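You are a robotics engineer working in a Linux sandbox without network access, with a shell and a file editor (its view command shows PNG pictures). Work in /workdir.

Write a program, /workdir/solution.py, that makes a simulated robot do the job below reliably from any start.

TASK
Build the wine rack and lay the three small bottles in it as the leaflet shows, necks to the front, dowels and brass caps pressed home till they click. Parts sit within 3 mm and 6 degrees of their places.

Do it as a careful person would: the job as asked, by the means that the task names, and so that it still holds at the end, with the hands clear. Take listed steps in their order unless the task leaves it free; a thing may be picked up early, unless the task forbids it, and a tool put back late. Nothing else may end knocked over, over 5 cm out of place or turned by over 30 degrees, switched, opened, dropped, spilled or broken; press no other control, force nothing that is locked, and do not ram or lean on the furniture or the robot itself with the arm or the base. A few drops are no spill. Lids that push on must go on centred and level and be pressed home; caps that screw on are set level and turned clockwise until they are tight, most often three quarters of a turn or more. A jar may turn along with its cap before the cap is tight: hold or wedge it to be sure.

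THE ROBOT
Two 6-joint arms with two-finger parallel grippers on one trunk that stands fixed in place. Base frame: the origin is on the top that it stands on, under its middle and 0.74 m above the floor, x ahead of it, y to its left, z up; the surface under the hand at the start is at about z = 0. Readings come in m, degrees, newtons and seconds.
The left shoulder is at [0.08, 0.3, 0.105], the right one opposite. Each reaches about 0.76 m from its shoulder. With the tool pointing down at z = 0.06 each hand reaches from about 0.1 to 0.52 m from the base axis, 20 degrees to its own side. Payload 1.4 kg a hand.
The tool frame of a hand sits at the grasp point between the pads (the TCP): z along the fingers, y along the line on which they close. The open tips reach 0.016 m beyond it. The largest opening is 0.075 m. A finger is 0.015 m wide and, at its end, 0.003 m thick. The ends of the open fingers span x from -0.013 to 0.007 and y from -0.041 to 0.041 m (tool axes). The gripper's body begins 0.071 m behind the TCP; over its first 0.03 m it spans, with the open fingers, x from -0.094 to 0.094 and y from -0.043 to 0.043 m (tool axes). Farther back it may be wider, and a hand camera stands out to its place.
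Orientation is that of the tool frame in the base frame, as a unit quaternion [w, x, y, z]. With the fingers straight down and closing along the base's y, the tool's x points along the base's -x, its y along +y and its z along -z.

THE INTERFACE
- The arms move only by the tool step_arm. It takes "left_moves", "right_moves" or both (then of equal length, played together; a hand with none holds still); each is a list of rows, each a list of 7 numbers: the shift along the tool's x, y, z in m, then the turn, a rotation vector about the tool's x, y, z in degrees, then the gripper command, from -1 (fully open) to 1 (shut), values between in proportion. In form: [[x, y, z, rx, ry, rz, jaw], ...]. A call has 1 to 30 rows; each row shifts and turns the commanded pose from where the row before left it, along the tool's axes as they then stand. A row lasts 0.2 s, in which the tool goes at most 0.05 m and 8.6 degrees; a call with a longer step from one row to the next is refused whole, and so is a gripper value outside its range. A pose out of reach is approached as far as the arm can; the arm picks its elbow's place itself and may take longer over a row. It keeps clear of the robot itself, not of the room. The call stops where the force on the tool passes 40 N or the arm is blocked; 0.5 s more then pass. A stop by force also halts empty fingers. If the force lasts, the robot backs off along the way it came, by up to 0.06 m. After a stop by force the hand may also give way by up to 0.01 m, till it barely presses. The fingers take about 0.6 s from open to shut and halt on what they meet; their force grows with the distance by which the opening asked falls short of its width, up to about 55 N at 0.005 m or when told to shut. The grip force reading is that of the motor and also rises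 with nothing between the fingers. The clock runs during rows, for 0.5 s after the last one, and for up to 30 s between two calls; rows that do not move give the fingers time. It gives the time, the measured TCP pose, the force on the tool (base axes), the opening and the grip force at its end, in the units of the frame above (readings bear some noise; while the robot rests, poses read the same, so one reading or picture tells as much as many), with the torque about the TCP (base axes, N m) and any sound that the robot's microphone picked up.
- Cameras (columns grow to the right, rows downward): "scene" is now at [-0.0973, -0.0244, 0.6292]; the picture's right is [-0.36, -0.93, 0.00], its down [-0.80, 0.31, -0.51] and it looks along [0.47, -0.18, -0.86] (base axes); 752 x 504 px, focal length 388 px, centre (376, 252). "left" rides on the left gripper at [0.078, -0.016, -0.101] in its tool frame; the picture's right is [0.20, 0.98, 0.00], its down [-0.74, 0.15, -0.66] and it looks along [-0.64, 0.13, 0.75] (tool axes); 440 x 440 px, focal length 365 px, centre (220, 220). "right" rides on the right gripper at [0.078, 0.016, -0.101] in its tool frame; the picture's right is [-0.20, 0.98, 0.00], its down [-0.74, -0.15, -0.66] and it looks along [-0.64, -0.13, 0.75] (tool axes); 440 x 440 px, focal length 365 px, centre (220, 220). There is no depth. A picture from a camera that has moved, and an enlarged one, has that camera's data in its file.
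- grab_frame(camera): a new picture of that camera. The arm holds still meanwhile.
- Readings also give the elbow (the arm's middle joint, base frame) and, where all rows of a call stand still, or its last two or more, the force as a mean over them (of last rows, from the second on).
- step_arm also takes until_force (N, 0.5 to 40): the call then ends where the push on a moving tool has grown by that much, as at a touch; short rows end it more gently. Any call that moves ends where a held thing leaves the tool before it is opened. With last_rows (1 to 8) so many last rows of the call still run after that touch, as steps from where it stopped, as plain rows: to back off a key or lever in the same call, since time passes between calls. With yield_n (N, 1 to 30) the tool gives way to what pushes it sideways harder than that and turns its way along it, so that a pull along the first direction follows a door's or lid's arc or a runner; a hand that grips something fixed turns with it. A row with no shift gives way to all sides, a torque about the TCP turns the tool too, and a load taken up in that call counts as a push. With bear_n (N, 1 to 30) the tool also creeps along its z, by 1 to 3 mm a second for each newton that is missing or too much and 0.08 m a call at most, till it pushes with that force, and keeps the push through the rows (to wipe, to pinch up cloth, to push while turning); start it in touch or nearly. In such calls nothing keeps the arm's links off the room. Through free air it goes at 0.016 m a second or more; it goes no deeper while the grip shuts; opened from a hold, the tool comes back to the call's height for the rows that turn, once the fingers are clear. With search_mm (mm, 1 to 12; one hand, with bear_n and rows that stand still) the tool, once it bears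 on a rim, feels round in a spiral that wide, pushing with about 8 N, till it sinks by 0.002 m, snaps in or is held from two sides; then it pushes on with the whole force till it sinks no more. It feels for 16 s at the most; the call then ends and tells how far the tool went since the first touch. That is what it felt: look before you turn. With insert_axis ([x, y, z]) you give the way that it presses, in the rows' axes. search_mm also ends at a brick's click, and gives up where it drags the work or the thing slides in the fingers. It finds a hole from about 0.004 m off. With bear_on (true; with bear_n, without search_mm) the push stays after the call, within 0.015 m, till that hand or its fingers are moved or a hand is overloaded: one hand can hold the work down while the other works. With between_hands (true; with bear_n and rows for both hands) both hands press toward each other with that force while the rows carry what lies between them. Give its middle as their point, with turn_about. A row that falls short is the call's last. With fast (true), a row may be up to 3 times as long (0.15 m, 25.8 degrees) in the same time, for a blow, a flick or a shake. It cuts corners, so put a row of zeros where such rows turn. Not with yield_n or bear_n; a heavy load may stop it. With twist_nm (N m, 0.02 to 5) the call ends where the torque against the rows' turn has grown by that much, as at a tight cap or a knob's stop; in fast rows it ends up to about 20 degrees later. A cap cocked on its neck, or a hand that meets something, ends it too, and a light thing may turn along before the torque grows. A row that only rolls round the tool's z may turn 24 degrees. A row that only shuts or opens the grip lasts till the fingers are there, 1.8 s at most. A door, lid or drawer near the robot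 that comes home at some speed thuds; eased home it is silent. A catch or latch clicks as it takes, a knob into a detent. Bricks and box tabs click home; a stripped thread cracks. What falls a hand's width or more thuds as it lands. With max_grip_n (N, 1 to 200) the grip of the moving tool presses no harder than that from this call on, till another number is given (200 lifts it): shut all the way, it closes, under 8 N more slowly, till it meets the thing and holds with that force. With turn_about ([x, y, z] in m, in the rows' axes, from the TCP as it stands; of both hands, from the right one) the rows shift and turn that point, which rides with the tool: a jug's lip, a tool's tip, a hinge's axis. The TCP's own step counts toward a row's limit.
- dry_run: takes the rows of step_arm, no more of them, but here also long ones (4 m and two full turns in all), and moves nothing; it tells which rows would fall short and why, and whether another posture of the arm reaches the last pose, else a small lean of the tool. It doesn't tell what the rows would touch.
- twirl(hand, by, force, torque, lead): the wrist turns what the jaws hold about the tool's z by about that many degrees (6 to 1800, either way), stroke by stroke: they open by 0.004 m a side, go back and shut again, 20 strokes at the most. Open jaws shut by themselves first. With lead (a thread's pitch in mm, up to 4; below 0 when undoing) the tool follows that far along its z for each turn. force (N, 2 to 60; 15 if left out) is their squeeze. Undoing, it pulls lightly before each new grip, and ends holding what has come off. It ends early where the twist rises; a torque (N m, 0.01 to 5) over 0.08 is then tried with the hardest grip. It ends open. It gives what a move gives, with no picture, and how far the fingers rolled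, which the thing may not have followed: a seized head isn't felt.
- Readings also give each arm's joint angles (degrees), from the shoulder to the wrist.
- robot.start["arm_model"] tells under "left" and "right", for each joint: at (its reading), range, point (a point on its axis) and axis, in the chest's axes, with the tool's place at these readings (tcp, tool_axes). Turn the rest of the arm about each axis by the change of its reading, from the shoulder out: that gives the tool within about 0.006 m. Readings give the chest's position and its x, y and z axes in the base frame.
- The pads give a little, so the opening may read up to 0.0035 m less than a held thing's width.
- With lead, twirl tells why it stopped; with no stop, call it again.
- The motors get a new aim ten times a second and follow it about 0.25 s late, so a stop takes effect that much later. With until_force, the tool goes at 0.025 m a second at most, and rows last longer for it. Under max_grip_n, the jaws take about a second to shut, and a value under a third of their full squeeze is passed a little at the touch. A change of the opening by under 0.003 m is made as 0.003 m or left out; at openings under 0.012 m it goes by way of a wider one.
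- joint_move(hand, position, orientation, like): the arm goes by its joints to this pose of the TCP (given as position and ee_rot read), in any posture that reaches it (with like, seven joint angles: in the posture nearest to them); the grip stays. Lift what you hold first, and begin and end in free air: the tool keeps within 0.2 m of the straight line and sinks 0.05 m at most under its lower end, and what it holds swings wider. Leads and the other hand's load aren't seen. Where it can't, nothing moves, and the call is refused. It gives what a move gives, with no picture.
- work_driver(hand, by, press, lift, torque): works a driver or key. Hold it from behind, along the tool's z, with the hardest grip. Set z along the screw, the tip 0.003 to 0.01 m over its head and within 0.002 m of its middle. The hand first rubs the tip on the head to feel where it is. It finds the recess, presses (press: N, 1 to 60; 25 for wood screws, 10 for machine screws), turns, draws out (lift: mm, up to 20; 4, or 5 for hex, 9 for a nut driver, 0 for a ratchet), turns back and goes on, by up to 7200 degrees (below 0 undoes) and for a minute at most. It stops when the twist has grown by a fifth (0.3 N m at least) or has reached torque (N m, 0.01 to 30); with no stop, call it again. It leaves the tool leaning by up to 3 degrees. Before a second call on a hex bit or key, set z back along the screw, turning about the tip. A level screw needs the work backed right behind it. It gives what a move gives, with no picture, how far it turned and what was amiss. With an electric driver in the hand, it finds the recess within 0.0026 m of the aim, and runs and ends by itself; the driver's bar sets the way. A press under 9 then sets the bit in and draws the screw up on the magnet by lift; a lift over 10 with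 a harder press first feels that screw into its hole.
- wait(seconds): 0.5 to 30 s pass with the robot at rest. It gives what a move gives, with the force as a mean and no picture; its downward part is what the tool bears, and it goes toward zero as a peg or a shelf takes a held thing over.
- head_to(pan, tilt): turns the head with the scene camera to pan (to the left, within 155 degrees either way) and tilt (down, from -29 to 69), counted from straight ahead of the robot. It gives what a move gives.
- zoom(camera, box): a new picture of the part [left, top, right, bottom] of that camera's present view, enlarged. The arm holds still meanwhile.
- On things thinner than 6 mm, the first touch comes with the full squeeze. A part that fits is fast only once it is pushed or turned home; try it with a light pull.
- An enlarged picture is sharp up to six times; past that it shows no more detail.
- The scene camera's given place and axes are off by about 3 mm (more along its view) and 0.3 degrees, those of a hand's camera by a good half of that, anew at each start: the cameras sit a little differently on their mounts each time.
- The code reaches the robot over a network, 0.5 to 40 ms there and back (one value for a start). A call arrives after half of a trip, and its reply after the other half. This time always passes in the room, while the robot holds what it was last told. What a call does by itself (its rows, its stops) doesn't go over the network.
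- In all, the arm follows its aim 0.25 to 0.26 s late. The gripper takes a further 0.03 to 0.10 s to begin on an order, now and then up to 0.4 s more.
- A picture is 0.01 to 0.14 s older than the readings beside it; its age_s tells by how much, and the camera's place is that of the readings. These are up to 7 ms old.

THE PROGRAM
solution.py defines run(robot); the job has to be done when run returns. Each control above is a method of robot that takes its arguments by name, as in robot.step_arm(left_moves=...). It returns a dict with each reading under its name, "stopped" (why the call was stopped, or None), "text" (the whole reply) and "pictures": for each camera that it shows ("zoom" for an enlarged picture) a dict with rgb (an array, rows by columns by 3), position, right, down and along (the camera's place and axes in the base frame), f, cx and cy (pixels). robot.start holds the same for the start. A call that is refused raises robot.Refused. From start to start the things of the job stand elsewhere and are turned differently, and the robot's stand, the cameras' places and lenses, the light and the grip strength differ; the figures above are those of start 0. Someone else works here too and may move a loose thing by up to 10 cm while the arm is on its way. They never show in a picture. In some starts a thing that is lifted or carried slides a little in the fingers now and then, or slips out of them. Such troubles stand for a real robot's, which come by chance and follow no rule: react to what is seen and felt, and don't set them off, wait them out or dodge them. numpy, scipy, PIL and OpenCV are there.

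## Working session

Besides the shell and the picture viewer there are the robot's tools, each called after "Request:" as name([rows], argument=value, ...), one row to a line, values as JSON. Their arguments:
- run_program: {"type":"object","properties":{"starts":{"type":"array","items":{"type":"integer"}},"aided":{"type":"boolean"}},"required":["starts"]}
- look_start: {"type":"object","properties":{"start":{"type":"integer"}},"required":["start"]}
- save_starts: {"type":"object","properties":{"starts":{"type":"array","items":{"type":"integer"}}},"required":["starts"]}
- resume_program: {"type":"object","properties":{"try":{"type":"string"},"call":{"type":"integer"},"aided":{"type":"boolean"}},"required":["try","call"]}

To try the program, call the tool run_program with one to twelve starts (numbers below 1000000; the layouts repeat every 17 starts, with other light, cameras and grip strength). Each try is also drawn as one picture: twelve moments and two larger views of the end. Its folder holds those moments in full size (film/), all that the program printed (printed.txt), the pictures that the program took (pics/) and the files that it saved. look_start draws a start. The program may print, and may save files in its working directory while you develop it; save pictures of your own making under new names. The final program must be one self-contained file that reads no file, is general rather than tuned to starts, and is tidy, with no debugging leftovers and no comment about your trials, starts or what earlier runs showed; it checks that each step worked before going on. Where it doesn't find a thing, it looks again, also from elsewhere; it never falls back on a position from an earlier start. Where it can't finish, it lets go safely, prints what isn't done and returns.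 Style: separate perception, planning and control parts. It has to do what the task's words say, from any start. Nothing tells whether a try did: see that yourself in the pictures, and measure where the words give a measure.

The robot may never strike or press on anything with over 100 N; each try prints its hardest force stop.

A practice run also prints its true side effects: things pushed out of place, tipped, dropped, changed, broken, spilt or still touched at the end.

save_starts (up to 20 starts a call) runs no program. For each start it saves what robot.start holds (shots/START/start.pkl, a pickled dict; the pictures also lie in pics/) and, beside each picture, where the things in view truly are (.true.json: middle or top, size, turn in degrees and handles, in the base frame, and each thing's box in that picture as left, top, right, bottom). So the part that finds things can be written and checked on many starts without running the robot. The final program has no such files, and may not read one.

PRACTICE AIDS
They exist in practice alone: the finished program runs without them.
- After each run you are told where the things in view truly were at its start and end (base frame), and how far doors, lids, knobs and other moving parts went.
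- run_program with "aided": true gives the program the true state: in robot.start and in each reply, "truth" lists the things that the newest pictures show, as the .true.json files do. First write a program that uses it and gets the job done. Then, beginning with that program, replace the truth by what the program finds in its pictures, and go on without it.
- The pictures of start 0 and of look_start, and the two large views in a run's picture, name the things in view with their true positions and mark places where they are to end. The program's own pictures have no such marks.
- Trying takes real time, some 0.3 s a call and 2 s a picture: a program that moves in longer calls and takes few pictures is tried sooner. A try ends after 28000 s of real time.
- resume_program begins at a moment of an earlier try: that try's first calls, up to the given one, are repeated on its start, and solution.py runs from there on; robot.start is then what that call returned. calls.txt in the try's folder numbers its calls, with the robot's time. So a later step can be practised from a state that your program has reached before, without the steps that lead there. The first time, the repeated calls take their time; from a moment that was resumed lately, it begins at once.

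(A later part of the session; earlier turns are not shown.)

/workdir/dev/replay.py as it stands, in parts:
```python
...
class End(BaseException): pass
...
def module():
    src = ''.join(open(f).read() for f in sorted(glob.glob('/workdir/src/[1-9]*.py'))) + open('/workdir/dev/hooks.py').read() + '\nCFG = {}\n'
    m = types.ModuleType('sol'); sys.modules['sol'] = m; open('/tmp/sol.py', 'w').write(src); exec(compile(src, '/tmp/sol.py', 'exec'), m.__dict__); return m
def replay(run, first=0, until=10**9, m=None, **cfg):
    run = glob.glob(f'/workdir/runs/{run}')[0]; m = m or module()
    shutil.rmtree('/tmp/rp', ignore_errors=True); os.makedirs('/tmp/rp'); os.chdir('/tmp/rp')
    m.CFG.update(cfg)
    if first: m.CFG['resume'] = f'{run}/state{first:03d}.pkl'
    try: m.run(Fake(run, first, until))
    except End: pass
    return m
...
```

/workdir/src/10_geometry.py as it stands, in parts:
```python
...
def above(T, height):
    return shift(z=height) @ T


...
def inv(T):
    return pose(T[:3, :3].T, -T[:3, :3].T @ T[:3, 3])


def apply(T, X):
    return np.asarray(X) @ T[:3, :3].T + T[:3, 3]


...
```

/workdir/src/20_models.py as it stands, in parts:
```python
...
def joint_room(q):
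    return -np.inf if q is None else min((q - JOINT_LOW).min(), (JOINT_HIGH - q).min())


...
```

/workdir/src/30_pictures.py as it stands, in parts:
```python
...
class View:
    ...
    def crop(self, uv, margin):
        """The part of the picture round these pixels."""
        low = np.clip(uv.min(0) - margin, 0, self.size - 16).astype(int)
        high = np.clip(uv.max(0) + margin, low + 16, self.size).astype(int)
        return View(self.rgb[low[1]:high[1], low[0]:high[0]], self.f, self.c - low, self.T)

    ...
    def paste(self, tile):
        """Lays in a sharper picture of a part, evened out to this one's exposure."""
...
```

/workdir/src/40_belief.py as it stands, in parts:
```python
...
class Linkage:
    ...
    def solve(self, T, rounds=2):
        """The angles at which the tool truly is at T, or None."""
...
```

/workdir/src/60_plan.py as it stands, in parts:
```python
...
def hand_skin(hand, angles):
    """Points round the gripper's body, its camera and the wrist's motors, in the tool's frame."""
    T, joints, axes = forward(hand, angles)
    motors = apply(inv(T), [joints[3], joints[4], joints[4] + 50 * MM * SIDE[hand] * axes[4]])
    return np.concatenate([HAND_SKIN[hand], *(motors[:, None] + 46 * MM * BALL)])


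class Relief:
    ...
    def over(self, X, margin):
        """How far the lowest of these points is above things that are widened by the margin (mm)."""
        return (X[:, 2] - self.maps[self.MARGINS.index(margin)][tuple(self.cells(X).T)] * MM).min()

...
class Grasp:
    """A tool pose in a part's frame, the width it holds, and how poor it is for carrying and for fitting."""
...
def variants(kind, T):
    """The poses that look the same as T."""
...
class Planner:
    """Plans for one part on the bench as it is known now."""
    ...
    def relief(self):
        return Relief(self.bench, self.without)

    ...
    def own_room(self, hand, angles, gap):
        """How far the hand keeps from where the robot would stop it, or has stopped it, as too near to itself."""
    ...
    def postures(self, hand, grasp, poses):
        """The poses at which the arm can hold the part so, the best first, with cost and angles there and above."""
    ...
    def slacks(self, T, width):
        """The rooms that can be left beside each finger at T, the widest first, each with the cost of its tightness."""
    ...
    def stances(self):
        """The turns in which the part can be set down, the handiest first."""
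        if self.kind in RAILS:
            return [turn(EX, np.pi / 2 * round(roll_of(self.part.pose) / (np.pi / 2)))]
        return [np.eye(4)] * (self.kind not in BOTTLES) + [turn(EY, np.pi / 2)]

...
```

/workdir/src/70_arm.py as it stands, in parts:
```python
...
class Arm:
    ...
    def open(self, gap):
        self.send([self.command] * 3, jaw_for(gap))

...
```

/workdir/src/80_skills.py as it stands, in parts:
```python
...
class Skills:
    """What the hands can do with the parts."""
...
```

```bash
cd /workdir; cat src/55_bench.py src/50_search.py
```

```text
# ======================================================================================
# Perception: what is known of the bench
# ======================================================================================

SEEN, GONE = 0.38, 0.22
SEARCH_ORDER = [(BOARDS, 0.4), (["plinth"], 0.5), (["leaflet"], 0.45), (BOTTLES, 0.45), (RAILS, 0.6),
                (["cap"], 0.55), (["post"], 0.55), (["dowel"], 0.48)]


def bridge(along, heights):
    """The heights at -1 and 1 of the line that lies on these points like a stick with its middle at 0."""
    a, b = along < -0.05, along > 0.05
    slopes = (heights[b] - heights[a, None]) / (along[b] - along[a, None])
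    middles = heights[b] - slopes * along[b]
    best = middles.argmax()
    return middles.flat[best] + slopes.flat[best] * np.array([-1, 1])


class Bench:
    """The kit's parts, the arms and the cameras, kept up to date from pictures."""

    def __init__(self):
        self.belief = Belief()
        self.linkages = {hand: Linkage(self.belief, hand) for hand in SIDE}
        self.cameras = {hand: Frame(self.belief, self.linkages[hand], np.eye(4), spread([1.2, 1.2, 2], 0.15))
                        for hand in SIDE}
        self.cameras["scene"] = Frame(self.belief, None, np.eye(4), spread([3, 3, 5], 0.3))
        self.parts = [Part(self.belief, kind, SHAPES[kind]) for kind in KIT]
        self.plinth, self.steps = self.parts[KIT.index("plinth")], leaflet()
        self.front, self.refuted, self.stale = rot(EZ, -135 * DEG) @ EX, [], True

    def known(self, *kinds):
        return [part for part in self.parts if part.state != "lost" and (not kinds or part.kind in kinds)]

    def lost(self, *kinds):
        return [part for part in self.parts if part.state == "lost" and (not kinds or part.kind in kinds)]

    def free_places(self):
        """The empty places of the first step that has any."""
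        return next((free for step in self.steps if (free := [place for place in step if not place.part])), [])

    def fill(self, place, part):
        """Notes a part as being in its place, whereby those of the steps before are built in."""
        place.part, part.state = part, "fitted"
        for step in takewhile(lambda step: place not in step, self.steps):
            for earlier in step:
                earlier.part.state = "built in"

    def leave(self, place, T):
        """Notes that a hand has left a part in its place at about T, as far as holes and pegs allow."""
        home, up = self.plinth.pose @ place.local, place.error(inv(self.plinth.pose) @ T)[1]
        if place.kind not in BOTTLES:
            T = pose(T[:3, :3], (*home[:2, 3], T[2, 3]))
        place.part.attach(self.plinth, above(T, -up * (place.part.clicked or up < 0)), spread(1, 1.5))

    def vacate(self, part):
        part.state, part.clicked = "loose", False
        for place in chain(*self.steps):
            if place.part is part:
                place.part = None

    def lose(self, part):
        self.vacate(part)
        part.attach(None, part.pose, np.zeros((6, 6)))
        part.state = "lost"
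        if part is self.plinth:
            self.front = part.pose[:3, 0]

    def find(self, part):
        """Notes a lost part as found; the plinth looks the same from behind, so it keeps the front that it had."""
        part.state = "loose"
        if part is self.plinth and self.front @ part.pose[:3, 0] < 0:
            part.reframe(part.pose @ turn(EZ, np.pi))

    def refute(self, part):
        """Notes that a close look did not find a part where it was thought to be."""
        self.stale = True
        if part.state == "loose" and part.kind not in ["plinth", *FIXTURES]:
            self.refuted.append((part.kind, part.middle, 1.0))
            self.lose(part)

    def mistrust(self, part):
        """How often, of late, a part like this one was not found at its spot."""
        return sum(weight for kind, spot, weight in self.refuted
                   if kind == part.kind and norm(spot - part.middle) < 12 * MM)

    def touch(self, part, point, support, height):
        """Takes in that a point of one part rests on another at this height in its frame."""
        (A, JA), (B, JB) = part.linear(self.belief.mean), support.linear(self.belief.mean)
        spot = apply(A, point)
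        self.belief.observe(np.r_[EZ, np.cross(spot, EZ)] @ (JA - JB), height - apply(inv(B), spot)[2], 0.5 * MM)

    def ground(self, X, without=None):
        """The height of what lies under these places."""
        height = np.zeros(len(X))
        for part in self.known(*SUPPORTS):
            near = norm(X[:, :2] - part.middle[:2]) < part.shape.reach
            if part is not without and part.state != "held" and near.any():
                height[near] = np.maximum(height[near], part.shape.top(part.pose, X[near]))
        return height

    def set_down(self, part, T, eye=None, shifts=3.0, yaw=3.0):
        """Lets a part come to rest near T: it sinks or rises on the rays from the eye, or else straight."""
        def raised(point, height):
            return point + height * (EZ if eye is None else (eye - point) / (eye[2] - point[2]))

        shape, bar = part.shape, part.kind in RAILS
        if bar:
            T = rolled(shape, T, -wrap(roll_of(T), np.pi / 2))
        for _ in range(2):
            ground = self.ground(apply(T, shape.core), part) * (part.kind not in ["plinth", *FIXTURES])
            sunk = ground - apply(T, shape.skin)[:, 2]
            if bar:
                ends = apply(T, [(-110 * MM, 0, 0), (110 * MM, 0, 0)])
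                a, b = map(raised, ends, bridge(shape.skin[:, 0] / (110 * MM), sunk))
                T = pose(rot(np.cross(T[:3, 0], unit(b - a)), 1.0) @ T[:3, :3], (a + b) / 2)
            else:
                T = pose(T[:3, :3], raised(T[:3, 3], np.percentile(sunk, 99)))
        upright = T[2, 2] > 0.995
        sure = np.ptp(ground) < 0.3 * MM and (upright or bar) or part.kind == "cap" and upright
        lying = isinstance(shape, Turned) and T[2, 2] < 0.85
        flat = lying and np.ptp(ground) < 0.3 * MM and abs(T[2, 2]) < 0.05
        if sure:
            tilt, rise = 0.05, 0.15
        elif flat or part.kind in BOTTLES:
            tilt, rise = 1.5, 0.7
        else:
            tilt, rise = (8, 3) if lying else (2.5, 2.5)
        cov = spread([shifts, shifts, rise], [tilt * (3 if bar else 1), tilt, 2.5 * yaw if lying else yaw])
        part.attach(None, T, cov, level(*apply(T, shape.middle), bearing(T[:, 0])))

    def covers(self, camera, without=()):
        """What may hide things from a camera, as shapes, poses and margins."""
        pieces = [(part.shape, part.pose, 0.0) for part in self.known() if part not in without]
        for hand, linkage in self.linkages.items():
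            if hand == camera:
                pieces += [(PALM, linkage.pose, 3 * MM)]
                pieces += [(finger.shape, finger.pose, 1.2 * MM) for finger in linkage.fingers if finger not in without]
            else:
                pieces += [(shape, T, 8 * MM) for shape, T in linkage.body(linkage.angles)]
        return pieces

    def match(self, view, camera, parts, slide=(), without=()):
        return align(self.belief, view, self.cameras[camera], parts, self.covers(camera, [*parts, *without]), slide)

    def accept(self, match):
        self.belief.mean, self.belief.cov = match.mean, match.cov

    def around(self, view, camera, part):
        return view.crop(view.pixels(apply(inv(self.cameras[camera].pose) @ part.pose, part.shape.skin)), 45)

    def shown(self, view, camera, part):
        """The share of a part's outline that the picture would show."""
        back = inv(self.cameras[camera].pose)
        covers = [(shape, back @ T, grow) for shape, T, grow in self.covers(camera, [part])]
        M = back @ part.pose
        P = apply(M, part.shape.outline(inv(M)[:3, 3], part.shape.reach / 8)[0])
        return np.mean(view.inside(view.pixels(P)) & (P[:, 2] > 0.02) & uncovered(P, covers))

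    def look(self, view, camera, slide=None):
        """Takes in a picture; tells for each part that it shows well enough how well its edges were met.

        The parts in slide (by default all that are not held) may lie far off, all by the same amount.
        """
        slide = [part for part in self.parts if part.state != "held"] if slide is None else slide
        back, parts = inv(self.cameras[camera].pose), []
        for part in self.known():
            P = apply(back @ part.pose, part.shape.skin)
            if (view.inside(view.pixels(P)) & (P[:, 2] > 0.02)).sum() > 3:
                parts.append(part)
                part.doubt(spread([0.12, 0.12, 0.03], 0.03))
        if camera in SIDE:
            parts += self.linkages[camera].fingers
            self.belief.loosen(self.linkages[camera].rest, spread(0.12, 0.04))
        support, astray = {}, []
        for last in (False, False, True):
            if parts:
                match = self.match(view, camera, parts, slide, astray)
                support.update({part: match.support[part] for part in parts if match.seen[part] > 10})
                self.stale |= any(match.support[part] < GONE and match.seen[part] > 25 and part.state == "loose"
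                                  for part in parts)
                poor = [part for part in parts if support.get(part, 1) < SEEN and part.kind != "finger"]
                if not poor or last:
                    self.accept(match)
                    break
                astray += poor
                parts = [part for part in parts if part not in astray]
        return support

    def refit(self, view, camera, part):
        """Takes a part as having moved, by as little as will do, if the picture shows so; gives its support."""
        def skin(match):
            return apply(inv(self.cameras[camera].linear(match.mean)[0]) @ part.linear(match.mean)[0], part.shape.skin)

        if part.parent is None:
            axes, doubts = shift(*part.middle), [spread([s, s, 0.05], [0.02, 0.02, s]) for s in (2, 8)]
        elif part.parent is self.plinth:
            axes, doubts = shift(*part.middle), [spread(1.5, 3)]
        else:
            axes, doubts = part.parent.pose, [spread([s, 0.1, s], [0.2, 2 * s, 0.2]) for s in (1.3, 5, 12)]
        mean, cov = self.belief.mean.copy(), self.belief.cov.copy()
        near = norm(apply(inv(axes) @ part.pose, part.shape.skin)) < 50 * MM
        stayed = self.match(view, camera, [part], [part])
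        moved = None
        for doubt in doubts:
            part.doubt(doubt, axes)
            trial = self.match(view, camera, [part], [part])
            moved = trial if not moved or trial.support[part] > moved.support[part] + 0.04 else moved
            if moved.support[part] > max(0.6, stayed.support[part] - 0.05):
                break
        way = norm(np.cross(skin(moved) - skin(stayed), unit(skin(stayed))))[near].max(initial=0)
        least_gain = -0.05 if way > 1.3 * MM and moved.support[part] > 0.65 else 0.12
        if moved.support[part] > max(0.5, stayed.support[part] + least_gain):
            self.accept(moved)
            return moved.support[part]
        self.belief.mean, self.belief.cov = mean, cov
        return stayed.support[part]

    def recast(self, view, camera, part):
        """Swings an end of a lying part aside if it fits better so, since grain and shadow give false edges."""
        def fit(T):
            part.attach(None, T, spread(3, 4), shift(*apply(T, part.shape.middle)))
            return self.match(close, camera, [part])

        start, close, shape = part.pose, self.around(view, camera, part), part.shape
        ends = apply(start, [shape.low, shape.high])
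        swung = [about(end, way * MM / shape.reach) @ start for end in ends for way in (4, -4)]
        self.accept(fit(max([start, *swung], key=lambda T: fit(T).support[part] + 0.05 * (T is start))))

    def overlaps(self, part):
        skin = apply(part.pose, 0.7 * part.shape.skin + 0.3 * part.shape.middle)
        others = [other for other in self.known()
                  if other is not part and ((other.kind in BOARDS) == (part.kind in BOARDS) or not part.upright)]
        return any(np.mean(other.shape.distance(apply(inv(other.pose), skin)) < -1.5 * MM) > 0.08 for other in others)

    def put(self, view, camera, part, T, board=None):
        """Supposes a lost part at T, free or in a board's seat; tells whether it could be seen there."""
        if board:
            part.attach(board, T, spread([1, 1, 3], 2) if board is self.plinth else spread([1, 1, 0.4], 1))
        else:
            self.set_down(part, T, self.cameras[camera].pose[:3, 3])
        return self.shown(view, camera, part) > 0.25 and not self.overlaps(part)

    def test(self, search, view, camera, part, T, board=None):
        """How well a lost part fits the picture near T, and the match."""
        for _ in range(2):
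            if not self.put(view, camera, part, T, board):
                return 0.0, None
            close = self.around(view, camera, part)
            match = self.match(close, camera, [part])
            T = part.linear(match.mean)[0]
            if board or match.support[part] < 0.35:
                break
        if part.shape.reach > 50 * MM or board:
            return match.support[part], match
        seen = self.cameras[camera].pose @ inv(self.cameras[camera].linear(match.mean)[0]) @ T
        return (search.merit(close, part.shape, seen, self.covers(camera, [part])) + match.support[part]) / 2, match

    def trials(self, search, view, camera, kind):
        """Poses that are worth testing for a lost part, each with the board whose seat it is."""
        part, (board_kind, seats) = self.lost(kind)[0], SLOTS.get(kind, ("", []))
        seats = [(board.pose @ T, board) for board in self.known(board_kind) for T in seats]
        seats += [(above(plinth.pose @ place.local, height), plinth) for plinth in self.known("plinth")
                  for place in self.free_places() if place.kind == kind for height in (0, 8 * MM)]
        found = [seat for seat in seats if search.tint(kind, seat[0]) > 0.5]
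        for group in stances(kind):
            free = ((T, None) for T in islice(search.propose(kind, group), 30) if self.put(view, camera, part, T))
            found += islice(free, len(self.lost(kind)) + 3)
        return found

    def search(self, view, camera, leniency=1.0):
        """Looks for the lost parts all over a picture, the large ones first."""
        def merit(kind, T, board):
            part = self.lost(kind)[0]
            fit, match = self.test(search, view, camera, part, T, board)
            return fit - 0.15 * self.mistrust(part), match

        def explain():
            search.back = inv(self.cameras[camera].pose)
            for part in filterfalse(explained.__contains__, self.known()):
                explained.append(part)
                search.explain(part.shape, part.pose, self.covers(camera, [part]))
                if part.kind in ["leaflet", *BOTTLES]:
                    search.block(part.shape, part.pose)

        if not self.lost():
            return
        search, explained = Search(view, self.cameras[camera].pose, self.ground, leniency), []
        explain()
        for kinds, least in SEARCH_ORDER:
            trials = [(kind, *trial) for kind in kinds if self.lost(kind)
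                      for trial in self.trials(search, view, camera, kind)]
            merits = [merit(kind, T, board)[0] + 0.1 * bool(board) + 0.05 * T[2, 2] for kind, T, board in trials]
            for index in np.argsort(merits)[::-1]:
                kind = trials[index][0]
                if merits[index] > 0.7 * least and self.lost(kind):
                    fit, match = merit(*trials[index])
                    if fit > least:
                        self.accept(match)
                        self.find(self.lost(kind)[0])
                        explain()

    def review(self, view, camera, insist):
        """Drops the parts that a picture does not show where they were, and searches it for all that are lost."""
        for _ in range(2):
            self.plinth.doubt(spread([3, 3, 0], [0, 0, 1.5]))
            support = self.look(view, camera)
            adrift = self.plinth.state == "lost" or support.get(self.plinth, 1) < SEEN
            for part in self.known():
                least = {"loose": SEEN, "fitted": GONE}.get(part.state, 0)
                absurd = part.state == "loose" and not part.upright and self.overlaps(part)
                if (absurd or support.get(part, 1) < least) and not (adrift and part.parent is self.plinth):
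                    self.lose(part)
            self.search(view, camera)
            if insist or any(part.shape.reach > 50 * MM for part in self.lost()):
                self.search(view, camera, 1.6)
            if not adrift or all(part.parent is not self.plinth for part in self.parts):
                break
        self.refuted, self.stale = [(kind, spot, 0.8 * weight) for kind, spot, weight in self.refuted], False


# ======================================================================================
# Perception: searching a picture for the kit's parts
# ======================================================================================

def stances(kind):
    """The ways in which a part may rest, as groups of poses over a spot of the ground."""
    shape = SHAPES[kind]
    step = 6 * MM / shape.reach
    if kind in FIXTURES:
        return [[turn(EZ, yaw) @ turn(EY, 30 * DEG * (kind == "leaflet"))
                 for yaw in np.arange(-20 * DEG, 20 * DEG, step)]]
    if not isinstance(shape, Turned):
        rolls = [(0, np.pi)] + [(np.pi / 2, 2 * np.pi), (np.pi, np.pi)] * (kind in RAILS)
        return [[turn(EZ, yaw) @ grounded(shape, turn(EX, roll)) for yaw in np.arange(0, span, step)]
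                for roll, span in rolls]
    lying = [shift(z=shape.radius * np.cos(rise)) @ turn(EZ, yaw) @ turn(EY, np.pi / 2 - rise)
             for rise in ([0, 16 * DEG] if kind == "post" else [0])
             for yaw in np.arange(0, np.pi if kind == "dowel" else 2 * np.pi, min(step, 30 * DEG))]
    return [[np.eye(4)], lying]


def grounded(shape, T):
    """T, shifted so that the shape lies on the ground with its middle over the origin."""
    return shift(*-apply(T, shape.middle)[:2], -apply(T, shape.skin)[:, 2].min()) @ T


def roll_of(T):
    return np.arctan2(T[2, 1], T[2, 2])


def rolled(shape, T, angle):
    """The pose of a bar after it has rolled over its lowest edge, the one ahead if it lies flat."""
    heights = apply(T @ turn(EX, 0.01 * angle), shape.skin * (0, 1, 1))[:, 2]
    edge = shape.skin[heights.argmin()]
    return T @ shift(*edge) @ turn(EX, angle) @ shift(*-edge)


class Search:
    """Scores poses of parts by the colours and the edges of one picture that known things leave unexplained."""
    BURNT = np.log(14 + 238)

    def __init__(self, view, camera, ground, leniency):
        self.view = view.scaled(min(view.f, 720 * camera[2, 3] / abs(camera[2, 2])))
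        self.back, self.ground, self.leniency, self.known = inv(camera), ground, leniency, np.zeros((0, 4))
        self.edges = np.array([cv2.dilate(m, np.ones((3, 3), np.uint8)) for m in self.view.edge_maps(0.8)])
        self.edges[:, [0, -1]] = self.edges[:, :, [0, -1]] = 0.3
        self.open = np.pad(np.ones(self.view.size[::-1] - 2, np.float32), 1, constant_values=0.3)
        self.tone = cv2.blur(self.view.tone, (3, 3))
        uv = self.view.pixels(apply(self.back, self.spots(12 * MM)))
        tones = sample(self.tone, uv[self.view.inside(uv)])
        colours, warmth = np.c_[tones.mean(1), -np.diff(tones)], tones[:, 0] - tones[:, 2]
        bare = (warmth <= np.median(warmth)) & (colours[:, 0] > np.median(colours[:, 0]) - 0.6)
        self.table = np.median(colours[bare], 0)

    def spots(self, step):
        xy = np.stack(np.meshgrid(*(np.arange(a, b, step) for a, b in WORK_AREA.T)), -1).reshape(-1, 2)
        spots = np.c_[xy, np.zeros(len(xy))]
        return spots + np.outer(self.ground(spots), EZ)

    def block(self, shape, T):
        """Marks what a large thing covers as telling nothing by its colour."""
        P = apply(self.back @ T, list(product(*zip(shape.low, shape.high))) if shape is not BOTTLE else shape.skin)
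        if P[:, 2].min() > 0.02:
            cv2.fillConvexPoly(self.open, cv2.convexHull(np.round(self.view.pixels(P)).astype(np.int32)), 0.3)

    def likeness(self, kind, tone):
        """How well colours suit a kind of part; a channel that is burnt out may have been brighter."""
        light, red, yellow = np.float32(self.table + LOOKS[kind][0])
        r, g, b = np.moveaxis(tone, -1, 0)
        b = np.where(b > self.BURNT, np.maximum(b, light - (red + 2 * yellow) / 3), b)
        g = np.where(g > self.BURNT, np.maximum(g, b + yellow), g)
        r = np.where(r > self.BURNT, np.maximum(r, g + red), r)
        offs = (r + g + b) / 3 - light, r - g - red, g - b - yellow
        return np.exp(-0.5 * sum(np.square(np.square(off / (width * self.leniency)))
                                 for off, width in zip(offs, LOOKS[kind][1])))

    def tint(self, kind, T):
        """How well the picture's colours suit a part at T."""
        uv = self.view.pixels(apply(self.back @ T, np.array(LOOKS[kind][2]) * MM))
        return self.likeness(kind, sample(self.tone, uv)).mean()

    def explain(self, shape, T, covers):
        """Takes the edges of a known thing out."""
        M = self.back @ T
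        X, D, _ = visible_edges(self.view, shape, M, [(s, self.back @ S, grow) for s, S, grow in covers], 1.5)
        uv, normal = project_edges(self.view, M, X, D)
        self.known = np.r_[self.known, np.c_[uv, normal]]
        step = max(shape.reach / 75 * self.view.f / M[2, 3], 1.5)
        for centre, (nx, ny), k in zip(uv, normal, direction_bins(normal)):
            ends = np.round(centre + step / 2 * np.array([(ny, -nx), (-ny, nx)])).astype(int).tolist()
            for near in (k - 1, k, (k + 1) % 8):
                cv2.line(self.edges[near], *ends, 0.25, 3)

    def merit(self, view, shape, T, covers):
        """How well a sharp view shows the sides and the ends of a round part at T, beyond the known edges."""
        M = self.back @ T
        X, D, W = visible_edges(view, shape, M, [(s, self.back @ S, grow) for s, S, grow in covers], 3)
        if not len(X):
            return 0.0
        offset, clear = match_edges(view, *project_edges(view, M, X, D), 3)
        uv, normal = project_edges(self.view, M, X, D)
        near = self.known[((self.known[:, :2] > uv.min(0) - 3) & (self.known[:, :2] < uv.max(0) + 3)).all(1)]
        apart = uv[:, None] - near[:, :2]
        in_line = (abs((apart * near[:, 2:]).sum(-1)) < 1.2) & (abs(normal @ near[:, 2:].T) > 0.93)
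        old = (in_line & (norm(apart) < 2.5)).any(1)
        met, merits = clear * np.exp(-0.5 * (offset / 1.4) ** 2), []
        _, all_D, all_W = visible_edges(view, shape, M, (), 3)
        for lengthwise in (True, False):
            telling = W * (1 - 0.85 * old) * ((abs(D[:, 2]) > 0.7) == lengthwise)
            prior = 0.12 * all_W @ ((abs(all_D[:, 2]) > 0.7) == lengthwise) + 1e-6
            merits.append((telling @ met + prior / 3) / (telling.sum() + prior))
        return np.mean(merits) - 0.15 * np.average(old, weights=W)

    def lookup(self, maps, layers, P, offsets):
        """The maps' values at the points P (camera frame) for each of their offsets."""
        (width, height), P = self.view.size, P.astype(np.float32)
        scale = np.float32(self.view.f) / np.maximum(P[:, 2] + offsets[:, 2:], 1e-3)
        u, v = ((P[:, k] + offsets[:, k:k + 1]) * scale + np.float32(self.view.c[k] + 0.5) for k in (0, 1))
        u, v = u.clip(0, width - 1).astype(np.int32), v.clip(0, height - 1).astype(np.int32)
        return maps.take((layers * height + v) * width + u)

    def propose(self, kind, group):
        """Yields the likeliest poses of a part, the best first."""
        shape, marks = SHAPES[kind], np.array(LOOKS[kind][2]) * MM
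        likeness = np.minimum(self.likeness(kind, self.tone), self.open)
        if shape.reach < 50 * MM:
            likeness *= cv2.dilate(self.edges.max(0), np.ones((15, 15), np.uint8)) > 0.45
        spots, found = self.spots((3.5 if shape.reach > 50 * MM else 2.5) * MM), []
        cells = np.floor(spots[:, :2] / 0.16) @ (1, 100)
        for cell in np.unique(cells):
            here = spots[cells == cell]
            centre = self.back @ shift(*here.mean(0))
            offsets = ((here - here.mean(0)) @ self.back[:3, :3].T).astype(np.float32)
            for stance in group:
                M = centre @ stance
                tint = self.lookup(likeness, 0, apply(M, marks), offsets).mean(1)
                keep = np.flatnonzero(tint > 0.5)
                if M[2, 3] < 0.05 or not len(keep):
                    continue
                X, D, W = shape.outline(inv(M)[:3, 3], shape.reach / 7)
                bins = direction_bins(project_edges(self.view, M, X, D)[1]).astype(np.int32)
                score = self.lookup(self.edges, bins, apply(M, X), offsets[keep]) @ (W / W.sum()) * tint[keep] ** 0.3
                for _ in range(3):
                    best = score.argmax()
                    found.append((score[best], shift(*here[keep[best]]) @ stance))
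                    score[norm(here[keep] - here[keep[best]]) < 15 * MM] = 0
        chosen, ends = [], [shape.middle, (shape.high + shape.middle) / 2 * (EZ if isinstance(shape, Turned) else EX)]
        for score, T in sorted(found, key=lambda entry: -entry[0]):
            if score > 0.3 and all(norm(apply(T, ends) - others).max() > 12 * MM for others in chosen):
                chosen.append(apply(T, ends))
                yield T
```

```bash
cd /workdir; cat dev/replay.py; sed -n 1,200p dev/hooks.py | cut -c1-200; cat dev/ed.py; cat dev/st.py
```

```text
"""replay.py RUN [STATE_N] [UNTIL_N]: runs the present dev build on a try's logged replies (in /tmp/rp)."""
import sys, os, glob, pickle, json, types, shutil
import numpy as np, cv2
class End(BaseException): pass
def load_log(run):
    f = open(run + '/log.pkl', 'rb'); out = []
    while True:
        try: out.append(pickle.load(f))
        except Exception: return out
class Fake:
    class Refused(Exception): pass
    def __init__(self, run, first=0, until=10**9):
        self.run, self.log, self.until = run, load_log(run), until
        files = sorted(f for f in glob.glob(run + '/pics/*.png') if not os.path.basename(f).startswith('000'))
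        files.sort(key=lambda f: int(os.path.basename(f).split('_')[0]))
        shots = [e[0] for e in self.log if e[3].get('pictures')]
        self.files = dict(zip(shots, files))
        self.log = [e for e in self.log if e[0] > first]
        self.start = pickle.load(open(run + '/start.pkl', 'rb')) if os.path.exists(run + '/start.pkl') else {'t': 0}
        if first: self.start = dict(self.start, t=1)
    def __getattr__(self, name):
        if name.startswith('__'): raise AttributeError(name)
        def call(**kw):
            if not self.log or self.log[0][0] > self.until: raise End()
            n, was, okw, r = self.log.pop(0)
            if was != name: print('call', n, 'was', was, 'now', name); raise End()
            for p in r['pictures'].values(): p['rgb'] = cv2.imread(self.files[n])[..., ::-1].copy()
            return r
        return call
def module():
    src = ''.join(open(f).read() for f in sorted(glob.glob('/workdir/src/[1-9]*.py'))) + open('/workdir/dev/hooks.py').read() + '\nCFG = {}\n'
    m = types.ModuleType('sol'); sys.modules['sol'] = m; open('/tmp/sol.py', 'w').write(src); exec(compile(src, '/tmp/sol.py', 'exec'), m.__dict__); return m
def replay(run, first=0, until=10**9, m=None, **cfg):
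    run = glob.glob(f'/workdir/runs/{run}')[0]; m = m or module()
    shutil.rmtree('/tmp/rp', ignore_errors=True); os.makedirs('/tmp/rp'); os.chdir('/tmp/rp')
    m.CFG.update(cfg)
    if first: m.CFG['resume'] = f'{run}/state{first:03d}.pkl'
    try: m.run(Fake(run, first, until))
    except End: pass
    return m
if __name__ == '__main__':
    replay(sys.argv[1], *map(int, sys.argv[2:])); print(open('/tmp/rp/dev.txt').read())


# ---------------- development hooks ----------------
import pickle, time, os, sys, traceback, functools, glob
np.set_printoptions(precision=1, suppress=True, linewidth=200)
NAMES = {'limestone plinth': 'plinth', 'two bottle back rail': 'low back rail', 'two bottle neck rail': 'low neck rail', 'one bottle back rail': 'top back rail', 'one bottle neck rail': 'top neck rail
class Dev:
    n = 0; t = 0; troubles = 0; robot = None; depth = 0; pics = 0; truth = []; log = None; job = None; heard = []
def say(*a):
    if Dev.log is None: Dev.log = open('dev.txt', 'a')
    print('%d %.0fs' % (Dev.n, Dev.t), ' ' * Dev.depth, *a, file=Dev.log); Dev.log.flush()
class Proxy:
    def __getattr__(self, name):
        if name.startswith('__'): raise AttributeError(name)
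        if name in ('start', 'Refused'): return getattr(Dev.robot, name)
        def call(**kw):
            r = getattr(Dev.robot, name)(**kw)
            Dev.n += 1; Dev.t = r.get('t', Dev.t); Dev.last = r if 't' in r else Dev.last
            if r.get('truth'): Dev.truth = r['truth']
            for l in r['text'].splitlines():
                if l.startswith('heard'): say('!!', l)
            if r.get('stopped'): say('!! stopped', r['stopped'])
            s = dict(r); s['pictures'] = {c: {k: v for k, v in p.items() if k != 'rgb'} for c, p in r.get('pictures', {}).items()}
            with open('log.pkl', 'ab') as f: pickle.dump((Dev.n, name, kw, s), f)
            return r
        return call
def pname(p): return p.kind.replace(' rail', '').replace(' ', '_') + (str([q for q in Dev.job.bench.parts if q.kind == p.kind].index(p)) if p.kind in ('dowel', 'post', 'cap') else '')
def short(a):
    if isinstance(a, Part): return pname(a) + str(np.round(a.middle * 1e3).astype(int))
    if isinstance(a, Hold): return 'hold(%s lean %d x %d z %d slack %.0f cost %.1f head %d roll %d)' % (a.hand, np.degrees(np.arctan2(a.grasp.tool[0, 2], -a.grasp.tool[2, 2])), a.grasp.tool[0, 3] * 1e
    if isinstance(a, Arm): return a.hand
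    if isinstance(a, Place): return 'place(%s %d %d)' % (a.kind, a.local[0, 3] * 1e3, a.local[1, 3] * 1e3)
    return ''
def trace(cls, name, after=None, quiet=False):
    f = getattr(cls, name)
    @functools.wraps(f)
    def g(self, *a, **k):
        if not quiet: say(name, *map(short, a))
        Dev.depth += 1
        try: r = f(self, *a, **k)
        except Missed as e:
            if not getattr(e, 'said', 0): say('** ', e); e.said = 1; Dev.troubles += 1
            raise
        finally: Dev.depth -= 1
        if after: say(' ' + name + ':', after(self, r, *a, **k))
        return r
    setattr(cls, name, g)
def rel(p):
    pl = Dev.job.bench.plinth; T = inv(pl.pose) @ p.pose
    return '%s at %s ax %s' % (pname(p), T[:3, 3] * 1e3, np.degrees(T[:2, 2]) if p.kind not in BOTTLES else np.degrees(T[[0, 2], 2])) + (' yaw %.1f' % np.degrees(wrap(bearing(T[:, 0]), np.pi)) if p.ki
def terr(p):
    c = [q for q in Dev.truth if NAMES.get(q['name']) == p.kind and norm(p.middle - q['centre']) < .02]
    return 'err %s' % ((p.middle - min(c, key=lambda q: norm(p.middle - q['centre']))['centre']) * 1e3) if c else ''
def state(arm):
    return 'F %s gap %.1f ' % (np.array(Dev.last[arm.hand + '_force']), arm.gap * 1e3) + (rel(arm.load) + ' ' + terr(arm.load) if arm.load else 'tool %s' % (arm.tool[:3, 3] * 1e3))
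def inhand(arm):
    T = inv(arm.load.offset); return 'inhand %s lean %.1f roll %.1f' % (T[:3, 3] * 1e3, np.degrees(np.arctan2(T[0, 2], -T[2, 2])), np.degrees(T[1, 2]))
_look = Bench.look
def look(self, view, camera, slide=None):
    before = {p: p.middle for p in self.known()}; t = time.process_time()
    if Dev.keep: pickle.dump((self, camera, slide, View(view.rgb, view.f, view.c, view.T)), open('look%03d.pkl' % Dev.n, 'wb'))
    s = _look(self, view, camera, slide); t = time.process_time() - t
    out = []
    for p, v in s.items():
        if p.kind == 'finger':
            if v < .5: out.append('fin %.2f' % v)
        elif p.state == 'held' or v < .6 or norm(p.middle - before[p]) > .001 or len(s) < 6:
            out.append('%s %.2f' % (pname(p), v) + (' d%s' % ((p.middle - before[p]) * 1e3) if norm(p.middle - before[p]) > .0005 else ''))
    say('look', camera, 'f%d n%d cpu%.1f' % (view.f, len(s), t), '|'.join(out))
    im = view.rgb.copy(); back = inv(self.cameras[camera].pose)
    parts = self.known() + (self.linkages[camera].fingers if camera in SIDE else [])
    cov = [(a, back @ b, c) for a, b, c in self.covers(camera, parts)]; Ms = [(p.shape, back @ p.pose, 0.) for p in parts]
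    for i, (sh, M, _) in enumerate(Ms):
        P = apply(M, sh.skin)
        if not (view.inside(view.pixels(P)) & (P[:, 2] > .02)).any(): continue
        X, D, W = visible_edges(view, sh, M, Ms[:i] + Ms[i + 1:] + cov, 4)
        for u in np.round(project_edges(view, M, X, D)[0]).astype(int): im[u[1], u[0]] = (0, 255, 255)
    cv2.imwrite('v%03d.jpg' % Dev.n, im[..., ::-1], [cv2.IMWRITE_JPEG_QUALITY, 93, cv2.IMWRITE_JPEG_SAMPLING_FACTOR, cv2.IMWRITE_JPEG_SAMPLING_FACTOR_444])
    return s
Bench.look = look
def errors(job):
    out = []
    for q in Dev.truth:
        c = job.bench.known(NAMES.get(q['name'], '?'))
        if c:
            p = min(c, key=lambda p: norm(p.middle - q['centre'])); e = (p.middle - q['centre']) * 1e3
            if norm(e) > 4: out.append('%s %s' % (pname(p), e))
    return ' '.join(out)
for n in ('grip', 'unload', 'put_down', 'thread', 'drag', 'lay', 'mend', 'nudge'): trace(Skills, n)
trace(Skills, 'true_up', lambda s, r, arm, *a: state(arm), True)
trace(Bench, 'refute'); trace(Skills, 'inspect', lambda s, r, p: short(p) + ' ' + terr(p))
trace(Job, 'clear')
trace(Skills, 'fit', lambda s, r, arm, place: rel(place.part) + ' ' + terr(place.part) + ' plinth ' + terr(s.bench.plinth) if place.part else 'NOT PLACED')
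trace(Skills, 'seat', lambda s, r, arm, *a: state(arm), True)
_refit = Bench.refit
def refit(self, view, camera, part):
    before = part.pose; r = _refit(self, view, camera, part); d = untwist(inv(before) @ part.pose)
    if norm(d) > 1e-9 or part.state != 'held': say('~~ refit', pname(part), part.state, '%.2f' % r, (part.pose - before)[:3, 3] * 1e3, np.degrees(d[3:]))
    return r
Bench.refit = refit
_see = Skills.see
def see(self, camera, *a, **k):
    try: return _see(self, camera, *a, **k)
    finally:
        if camera in SIDE and self.arms[camera].load: say('  ' + inhand(self.arms[camera]), terr(self.arms[camera].load))
Skills.see = see
trace(Skills, 'see', None, True); trace(Skills, 'go', None, True); trace(Skills, 'pick', None, True)
trace(Arm, 'close', lambda s, r, *a: state(s), True)
trace(Arm, 'land', lambda s, r, *a: state(s), True)
trace(Arm, 'push', lambda s, r, *a: '%.0f ' % a[2] + state(s), True)
trace(Arm, 'haul', lambda s, r, T, *a: 'miss %s %.1fdeg ' % ((T[:3, 3] - s.tool[:3, 3]) * 1e3, np.degrees(untwist(T @ inv(s.tool))[5])) + state(s), True)
trace(Arm, 'aim', lambda s, r, *a, **k: 'off %.1f ' % (r[1] * 1e3) + state(s), True)
trace(Job, 'survey', lambda s, r: 'lost %s ' % [p.kind for p in s.bench.lost()] + errors(s))
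trace(Job, 'tour', lambda s, r: ' '.join('%s off %s cam %s' % (h, np.degrees(s.bench.belief.mean[s.bench.linkages[h].offsets]), s.bench.belief.mean[s.bench.cameras[h].block][:3] * 1e3) for h in SIDE))
trace(Job, 'free_hands')
_advance = Job.advance
class Stop(Exception): pass
def advance(self):
    tried, self.tried, mishaps, self.mishaps = self.tried, {}, self.mishaps, None
    for v in self.eyes.lenses.values(): v.cache = {}; v.__dict__.pop('tone', None)
    with open('state%03d.pkl' % Dev.n, 'wb') as f: pickle.dump({'job': self, 'n': Dev.n}, f)
    self.tried, self.mishaps = tried, mishaps
    done = sum(bool(p.part) for s in self.bench.steps for p in s)
    say('== advance', done, 'cpu %.0f' % time.process_time(), errors(self))
    if done >= CFG.get('stop', 99) or Dev.troubles >= CFG.get('troubles', 99): raise Stop()
    if CFG.get('moves') and self.calibrated:
        if not hasattr(Dev, 'moves'):
            Dev.mrng = np.random.default_rng(int(abs(Dev.robot.start['pictures']['scene']['position'][1]) * 1e7)); Dev.moves = [(k, Dev.mrng.integers(a, b + 1)) for k, a, b in CFG['moves']]
        for k, at in list(Dev.moves):
            if done >= at and not self.bench.stale and self.bench.known(k):
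                Dev.moves.remove((k, at)); p = self.bench.known(k)[0]; d = Dev.mrng.uniform(.01, .07) * rot(EZ, Dev.mrng.uniform(0, 6.3)) @ EX; yaw = Dev.mrng.uniform(-12, 12)
                T = shift(*d) @ about(p.middle, yaw * DEG) @ p.pose; p.local = (inv(p.parent.pose) if p.parent else np.eye(4)) @ T @ inv(twist(self.bench.belief.mean[p.block]))
                say('DROP-MOVE', k, d * 1e3, '%.0f deg' % yaw)
    for p in self.fitted():
        if self.flaw(p) and p.mends < 2: say('?? flaw', self.flaw(p), rel(p.part), terr(p.part))
    return _advance(self)
Job.advance = advance
_sweep = Arm.sweep
def sweep(self, legs, *a, **k):
    """drop test: opens the jaws part way along a carry"""
    drops = CFG.get('drops')
    if drops and self.load and self.load.state == 'held':
        if not hasattr(Dev, 'rng'):
            Dev.rng = np.random.default_rng(int(abs(Dev.robot.start['pictures']['scene']['position'][0]) * 1e7)); Dev.plan = {kinds: n for kinds, n in drops}
        for kinds in Dev.plan:
            if any(s in self.load.kind for s in kinds.split()) and Dev.plan[kinds] > 0 and Dev.rng.random() < .6:
                Dev.plan[kinds] -= 1; follow = self.follow
                def cut(path, **kw):
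                    del self.follow; n = max(2, int(len(path) * Dev.rng.uniform(.15, .95))); cmds = self.lead(path)
                    say('DROP', short(self.load), 'at', apply(self.linkage.at(path[n - 1]) @ self.load.offset, self.load.shape.middle) * 1e3)
                    self.send(cmds + cmds[-1:], [self.jaw] * max(n - 1, 1) + [jaw_for(self.width + .02)] * (len(cmds) + 1 - max(n - 1, 1)))
                self.follow = cut; break
    return _sweep(self, legs, *a, **k)
Arm.sweep = sweep
trace(Job, 'advance', None, True)
class Unp(pickle.Unpickler):
    def find_class(self, m, n): return globals()[n] if n in globals() and isinstance(globals()[n], type) and not m.startswith(('numpy', 'scipy')) else super().find_class(m, n)
_run = run
def run(robot):
    Dev.robot, Dev.last, Dev.keep = robot, robot.start, CFG.get('keep')
    pickle.dump(dict(robot.start), open('start.pkl', 'wb'))
    if __name__ not in sys.modules or not hasattr(sys.modules[__name__], 'Job'):
        import types; m = types.ModuleType(__name__); m.__dict__.update(globals()); sys.modules[__name__] = m
    try:
        if robot.start.get('t', 1) > 0 and 'resume' in CFG:
            d = Unp(open(CFG['resume'], 'rb')).load(); job = Dev.job = d['job']; Dev.n = d['n']
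            job.tried = {p: [] for p in job.bench.parts}; job.mishaps = (Missed, robot.Refused)
            for p in job.bench.parts: p.shape = SHAPES[p.kind]
            for l in job.bench.linkages.values(): l.barred = getattr(l, 'barred', [])
            if 'exec' in CFG: exec(CFG['exec'], globals(), {'job': job})
            job.work(); job.report()
        else:
            init = Job.__init__
            def hooked(self, r): Dev.job = self; init(self, r)
            Job.__init__ = hooked
            _run(Proxy())
    except Stop: pass
    except Exception: say(traceback.format_exc()); print(traceback.format_exc()[-600:])
    job = Dev.job
    print('done', sum(bool(p.part) for s in job.bench.steps for p in s), 'troubles', Dev.troubles, 't', Dev.t, 'cpu %.0f' % time.process_time(), 'MB', __import__('resource').getrusage(0).ru_maxrss // 
import glob
def path(k): return glob.glob(f'/workdir/src/{k}_*.py')[0] if str(k).isdigit() else k
def sub(k, old, new, count=1):
    p=path(k);s=open(p).read(); assert s.count(old)==count,(p,old[:80],s.count(old)); open(p,'w').write(s.replace(old,new))
def between(k, a, b, new):
    p=path(k);s=open(p).read();i=s.index(a);j=s.index(b,i+1) if b else len(s);open(p,'w').write(s[:i]+new+s[j:])
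"""st.load('019_start112', 135) -> module, job"""
import glob, numpy as np
from replay import module
def load(run, n=None, m=None):
    m = m or module()
    f = run if run.endswith('.pkl') else f'/workdir/runs/{run}/state{n:03d}.pkl' if n else sorted(glob.glob(f'/workdir/runs/{run}/state*.pkl'))[-1]
    job = m.Unp(open(f, 'rb')).load()['job']; m.Dev.job = job
    job.tried = {p: [] for p in job.bench.parts}
    job.troubles = getattr(job, 'troubles', 0); job.pushed = np.zeros(3); job.misses = m.Counter()
    job.bench.front = getattr(job.bench, 'front', job.bench.plinth.pose[:3, 0]); job.bench.refuted = [(*r, 1.0)[:3] for r in job.bench.refuted]
    for p in job.bench.parts: p.shape = m.SHAPES[p.kind]
    for l in job.bench.linkages.values(): l.barred = getattr(l, 'barred', [])
    return m, job
```

```bash
cd /workdir/dev; cat > w1.py <<'E'
"""why could it not be set down"""
import sys, numpy as np
from replay import *
m = module()
bring = m.Skills.bring
def hook(self, arm, goals, height, shown=()):
    try: return bring(self, arm, goals, height, shown)
    except m.Missed as e:
        if 'set down' not in str(e): raise
        part = arm.load; pl = m.Planner(self.bench, part); grasp = m.Grasp(m.inv(part.offset), arm.width / m.MM + 1.5, 0)
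        poses = [T for g in goals for T in m.variants(part.kind, g)]
        print('goal', goals[0][:3, 3] * 1e3, goals[0][2, 2], len(poses))
        for cost, P, low, high in pl.postures(arm.hand, grasp, poses):
            body = m.apply(P @ grasp.tool, m.hand_skin(arm.hand, low))
            print(' cost %.1f body %.1f' % (cost, pl.relief.over(body, 6) * 1e3), list(pl.slacks(P @ grasp.tool, grasp.width))[:1], 'room %.1f' % (pl.own_room(arm.hand, low, grasp.width + .01) * 1e3), 'jr %.1f %.1f' % (np.degrees(m.joint_room(low)), np.degrees(m.joint_room(high))))
        for P in poses:
            T = P @ grasp.tool; a = self.bench.linkages[arm.hand].solve(T, 0); b = self.bench.linkages[arm.hand].solve(m.above(T, grasp.hover), 0)
            if m.joint_room(a) > -.1: print('   jr', np.degrees(m.joint_room(a)).round(1), np.degrees(m.joint_room(b)).round(1), 'T22 %.2f T21 %.2f' % (T[2, 2], T[2, 1]), np.degrees(b[2]).round())
        raise End()
m.Skills.bring = hook
replay(sys.argv[1], 0, m=m)
E
time python w1.py 034_start556; time python w1.py 034_start551
```

```text
Trouble: the dowel is not where it was.
goal [285. -40.   0.] 1.0 24
 cost 0.0 body -14.4 [(0.007, 0.4)] room -5.5 jr 18.7 25.7
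 cost 0.1 body -14.4 [(0.009000000000000001, 0)] room -1.5 jr 19.7 26.6
 cost 0.2 body -5.4 [(0.009000000000000001, 0)] room 7.9 jr 21.8 28.6
 cost 0.3 body -14.4 [(0.009000000000000001, 0)] room 19.9 jr 24.6 31.3
 cost 0.4 body 2.6 [(0.009000000000000001, 0)] room 38.8 jr 28.9 35.4
 cost 0.6 body -14.4 [(0.009000000000000001, 0)] room 59.5 jr 33.6 40.1
 cost 0.7 body 2.6 [(0.009000000000000001, 0)] room 75.1 jr 35.2 35.3
 cost 0.9 body -14.4 [(0.009000000000000001, 0)] room 119.0 jr 32.3 32.3
 cost 1.1 body -21.4 [(0.009000000000000001, 0)] room 81.7 jr 29.9 30.0
 cost 1.2 body -14.4 [(0.009000000000000001, 0)] room 174.2 jr 21.5 21.4
 cost 1.5 body -21.4 [(0.009000000000000001, 0)] room 104.9 jr 10.1 10.3
   jr 35.2 35.3 T22 -0.53 T21 0.01 128.0
   jr 28.9 35.4 T22 -0.53 T21 0.01 140.0
   jr 21.8 28.6 T22 -0.53 T21 0.01 146.0
   jr 18.7 25.7 T22 -0.53 T21 0.01 149.0
   jr 19.7 26.6 T22 -0.53 T21 0.01 148.0
   jr 24.6 31.3 T22 -0.53 T21 0.01 144.0
   jr 33.6 40.1 T22 -0.53 T21 0.01 135.0
   jr 32.3 32.3 T22 -0.53 T21 0.01 121.0
   jr 21.5 21.4 T22 -0.53 T21 0.01 105.0
   jr -3.3 -3.4 T22 -0.53 T21 0.01 88.0
   jr 10.1 10.3 T22 -0.53 T21 0.01 96.0
   jr 29.9 30.0 T22 -0.53 T21 0.01 113.0
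goal [ 210. -370.    9.] 1.0 24
 cost 0.8 body -14.6 [] room 37.4 jr 24.2 11.5
 cost 0.8 body 1.4 [(0.009000000000000001, 0)] room 14.1 jr 23.9 11.4
 cost 0.9 body -14.6 [(0.007, 0.4)] room 6.9 jr 21.6 16.0
 cost 0.9 body -18.6 [] room -25.7 jr 22.2 15.9
 cost 0.9 body -14.6 [] room 50.1 jr 17.3 6.1
 cost 1.0 body -7.5 [] room 48.3 jr 17.0 6.0
 cost 1.1 body -18.6 [] room -50.7 jr 12.1 18.1
 cost 1.1 body 1.4 [(0.009000000000000001, 0)] room -37.2 jr 11.5 17.9
 cost 2.7 body -132.4 [] room -74.1 jr 3.0 11.7
   jr -3.8 -12.2 T22 -0.60 T21 0.00 101.0
   jr 0.0 -8.7 T22 -0.60 T21 0.00 107.0
   jr 4.9 -4.3 T22 -0.60 T21 0.00 113.0
   jr 10.7 0.7 T22 -0.60 T21 0.00 121.0
   jr 17.3 6.1 T22 -0.60 T21 0.00 130.0
   jr 24.2 11.5 T22 -0.60 T21 0.00 139.0
   jr 21.6 16.0 T22 -0.60 T21 0.00 148.0
   jr 11.5 17.9 T22 -0.60 T21 0.00 157.0
   jr 2.5 11.3 T22 -0.60 T21 0.00 164.0
   jr -1.7 5.3 T22 -0.60 T21 0.00 167.0
   jr -1.7 5.8 T22 -0.60 T21 0.00 167.0
   jr 3.0 11.7 T22 -0.60 T21 0.00 163.0
   jr 12.1 18.1 T22 -0.60 T21 0.00 156.0
   jr 22.2 15.9 T22 -0.60 T21 0.00 148.0
   jr 23.9 11.4 T22 -0.60 T21 0.00 138.0
   jr 17.0 6.0 T22 -0.60 T21 0.00 129.0
   jr 10.5 0.6 T22 -0.60 T21 0.00 121.0
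   jr 4.7 -4.4 T22 -0.60 T21 0.00 113.0
   jr -0.1 -8.8 T22 -0.60 T21 0.00 106.0
   jr -3.9 -12.2 T22 -0.60 T21 0.00 101.0
real	0m50.122s
user	0m56.133s
sys	0m0.479s

real	0m48.642s
user	0m55.871s
sys	0m0.244s
```

```bash
cd /workdir; for d in runs/0[2-3]*_start*; do s=${d##*start}; if [ -f $d/dev.txt ]; then n=$(grep -c "cap is" $d/dev.txt); l=$(grep -m1 "survey: lost" $d/dev.txt | sed -E 's/.*lost (\[[^]]*\]).*/\1/'); if [ "$n" != 0 -o "$l" != "[]" ]; then echo "$d L$((s % 17)) captrouble $n firstlost $l"; fi; fi; done; R=runs/034_start556; ls $R/v0[0-3]*.jpg $R/v6[3-9]*.jpg $R/v7[0-4]*.jpg | tr '\n' ' '; python -c "
from PIL import Image
print(Image.open('$R/v635.jpg').size)"
```

```text
runs/025_start182 L12 captrouble 0 firstlost ['cap']
runs/026_start250 L12 captrouble 0 firstlost ['cap']
runs/033_start505 L12 captrouble 1 firstlost []
runs/033_start507 L14 captrouble 1 firstlost []
runs/034_start552 L8 captrouble 1 firstlost []
runs/034_start556 L12 captrouble 3 firstlost ['cap']
runs/034_start556/v017.jpg runs/034_start556/v021.jpg runs/034_start556/v024.jpg runs/034_start556/v027.jpg runs/034_start556/v032.jpg runs/034_start556/v035.jpg runs/034_start556/v635.jpg runs/034_start556/v640.jpg runs/034_start556/v645.jpg runs/034_start556/v648.jpg runs/034_start556/v650.jpg runs/034_start556/v651.jpg runs/034_start556/v662.jpg runs/034_start556/v666.jpg runs/034_start556/v667.jpg runs/034_start556/v683.jpg runs/034_start556/v687.jpg runs/034_start556/v703.jpg runs/034_start556/v707.jpg runs/034_start556/v710.jpg runs/034_start556/v713.jpg runs/034_start556/v718.jpg runs/034_start556/v721.jpg runs/034_start556/v737.jpg runs/034_start556/v741.jpg runs/034_start556/v746.jpg runs/034_start556/v749.jpg (1974, 1037)
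```

```bash
cd /workdir; R=runs/034_start556; python -c "
from PIL import Image
a=Image.open('$R/v017.jpg'); b=Image.open('$R/v635.jpg'); c=Image.open('$R/v666.jpg'); d=Image.open('$R/v667.jpg')
W=Image.new('RGB',(1400,1180)); W.paste(a.resize((1400,735)),(0,0))
W.paste(b.crop((1400,450,1900,950)).resize((440,440)),(0,740)); W.paste(c,(450,740)); W.paste(d.resize((int(440*d.width/d.height),440)),(900,740)); W.save('pics/m1.png')"
```

```text
(no output)
```

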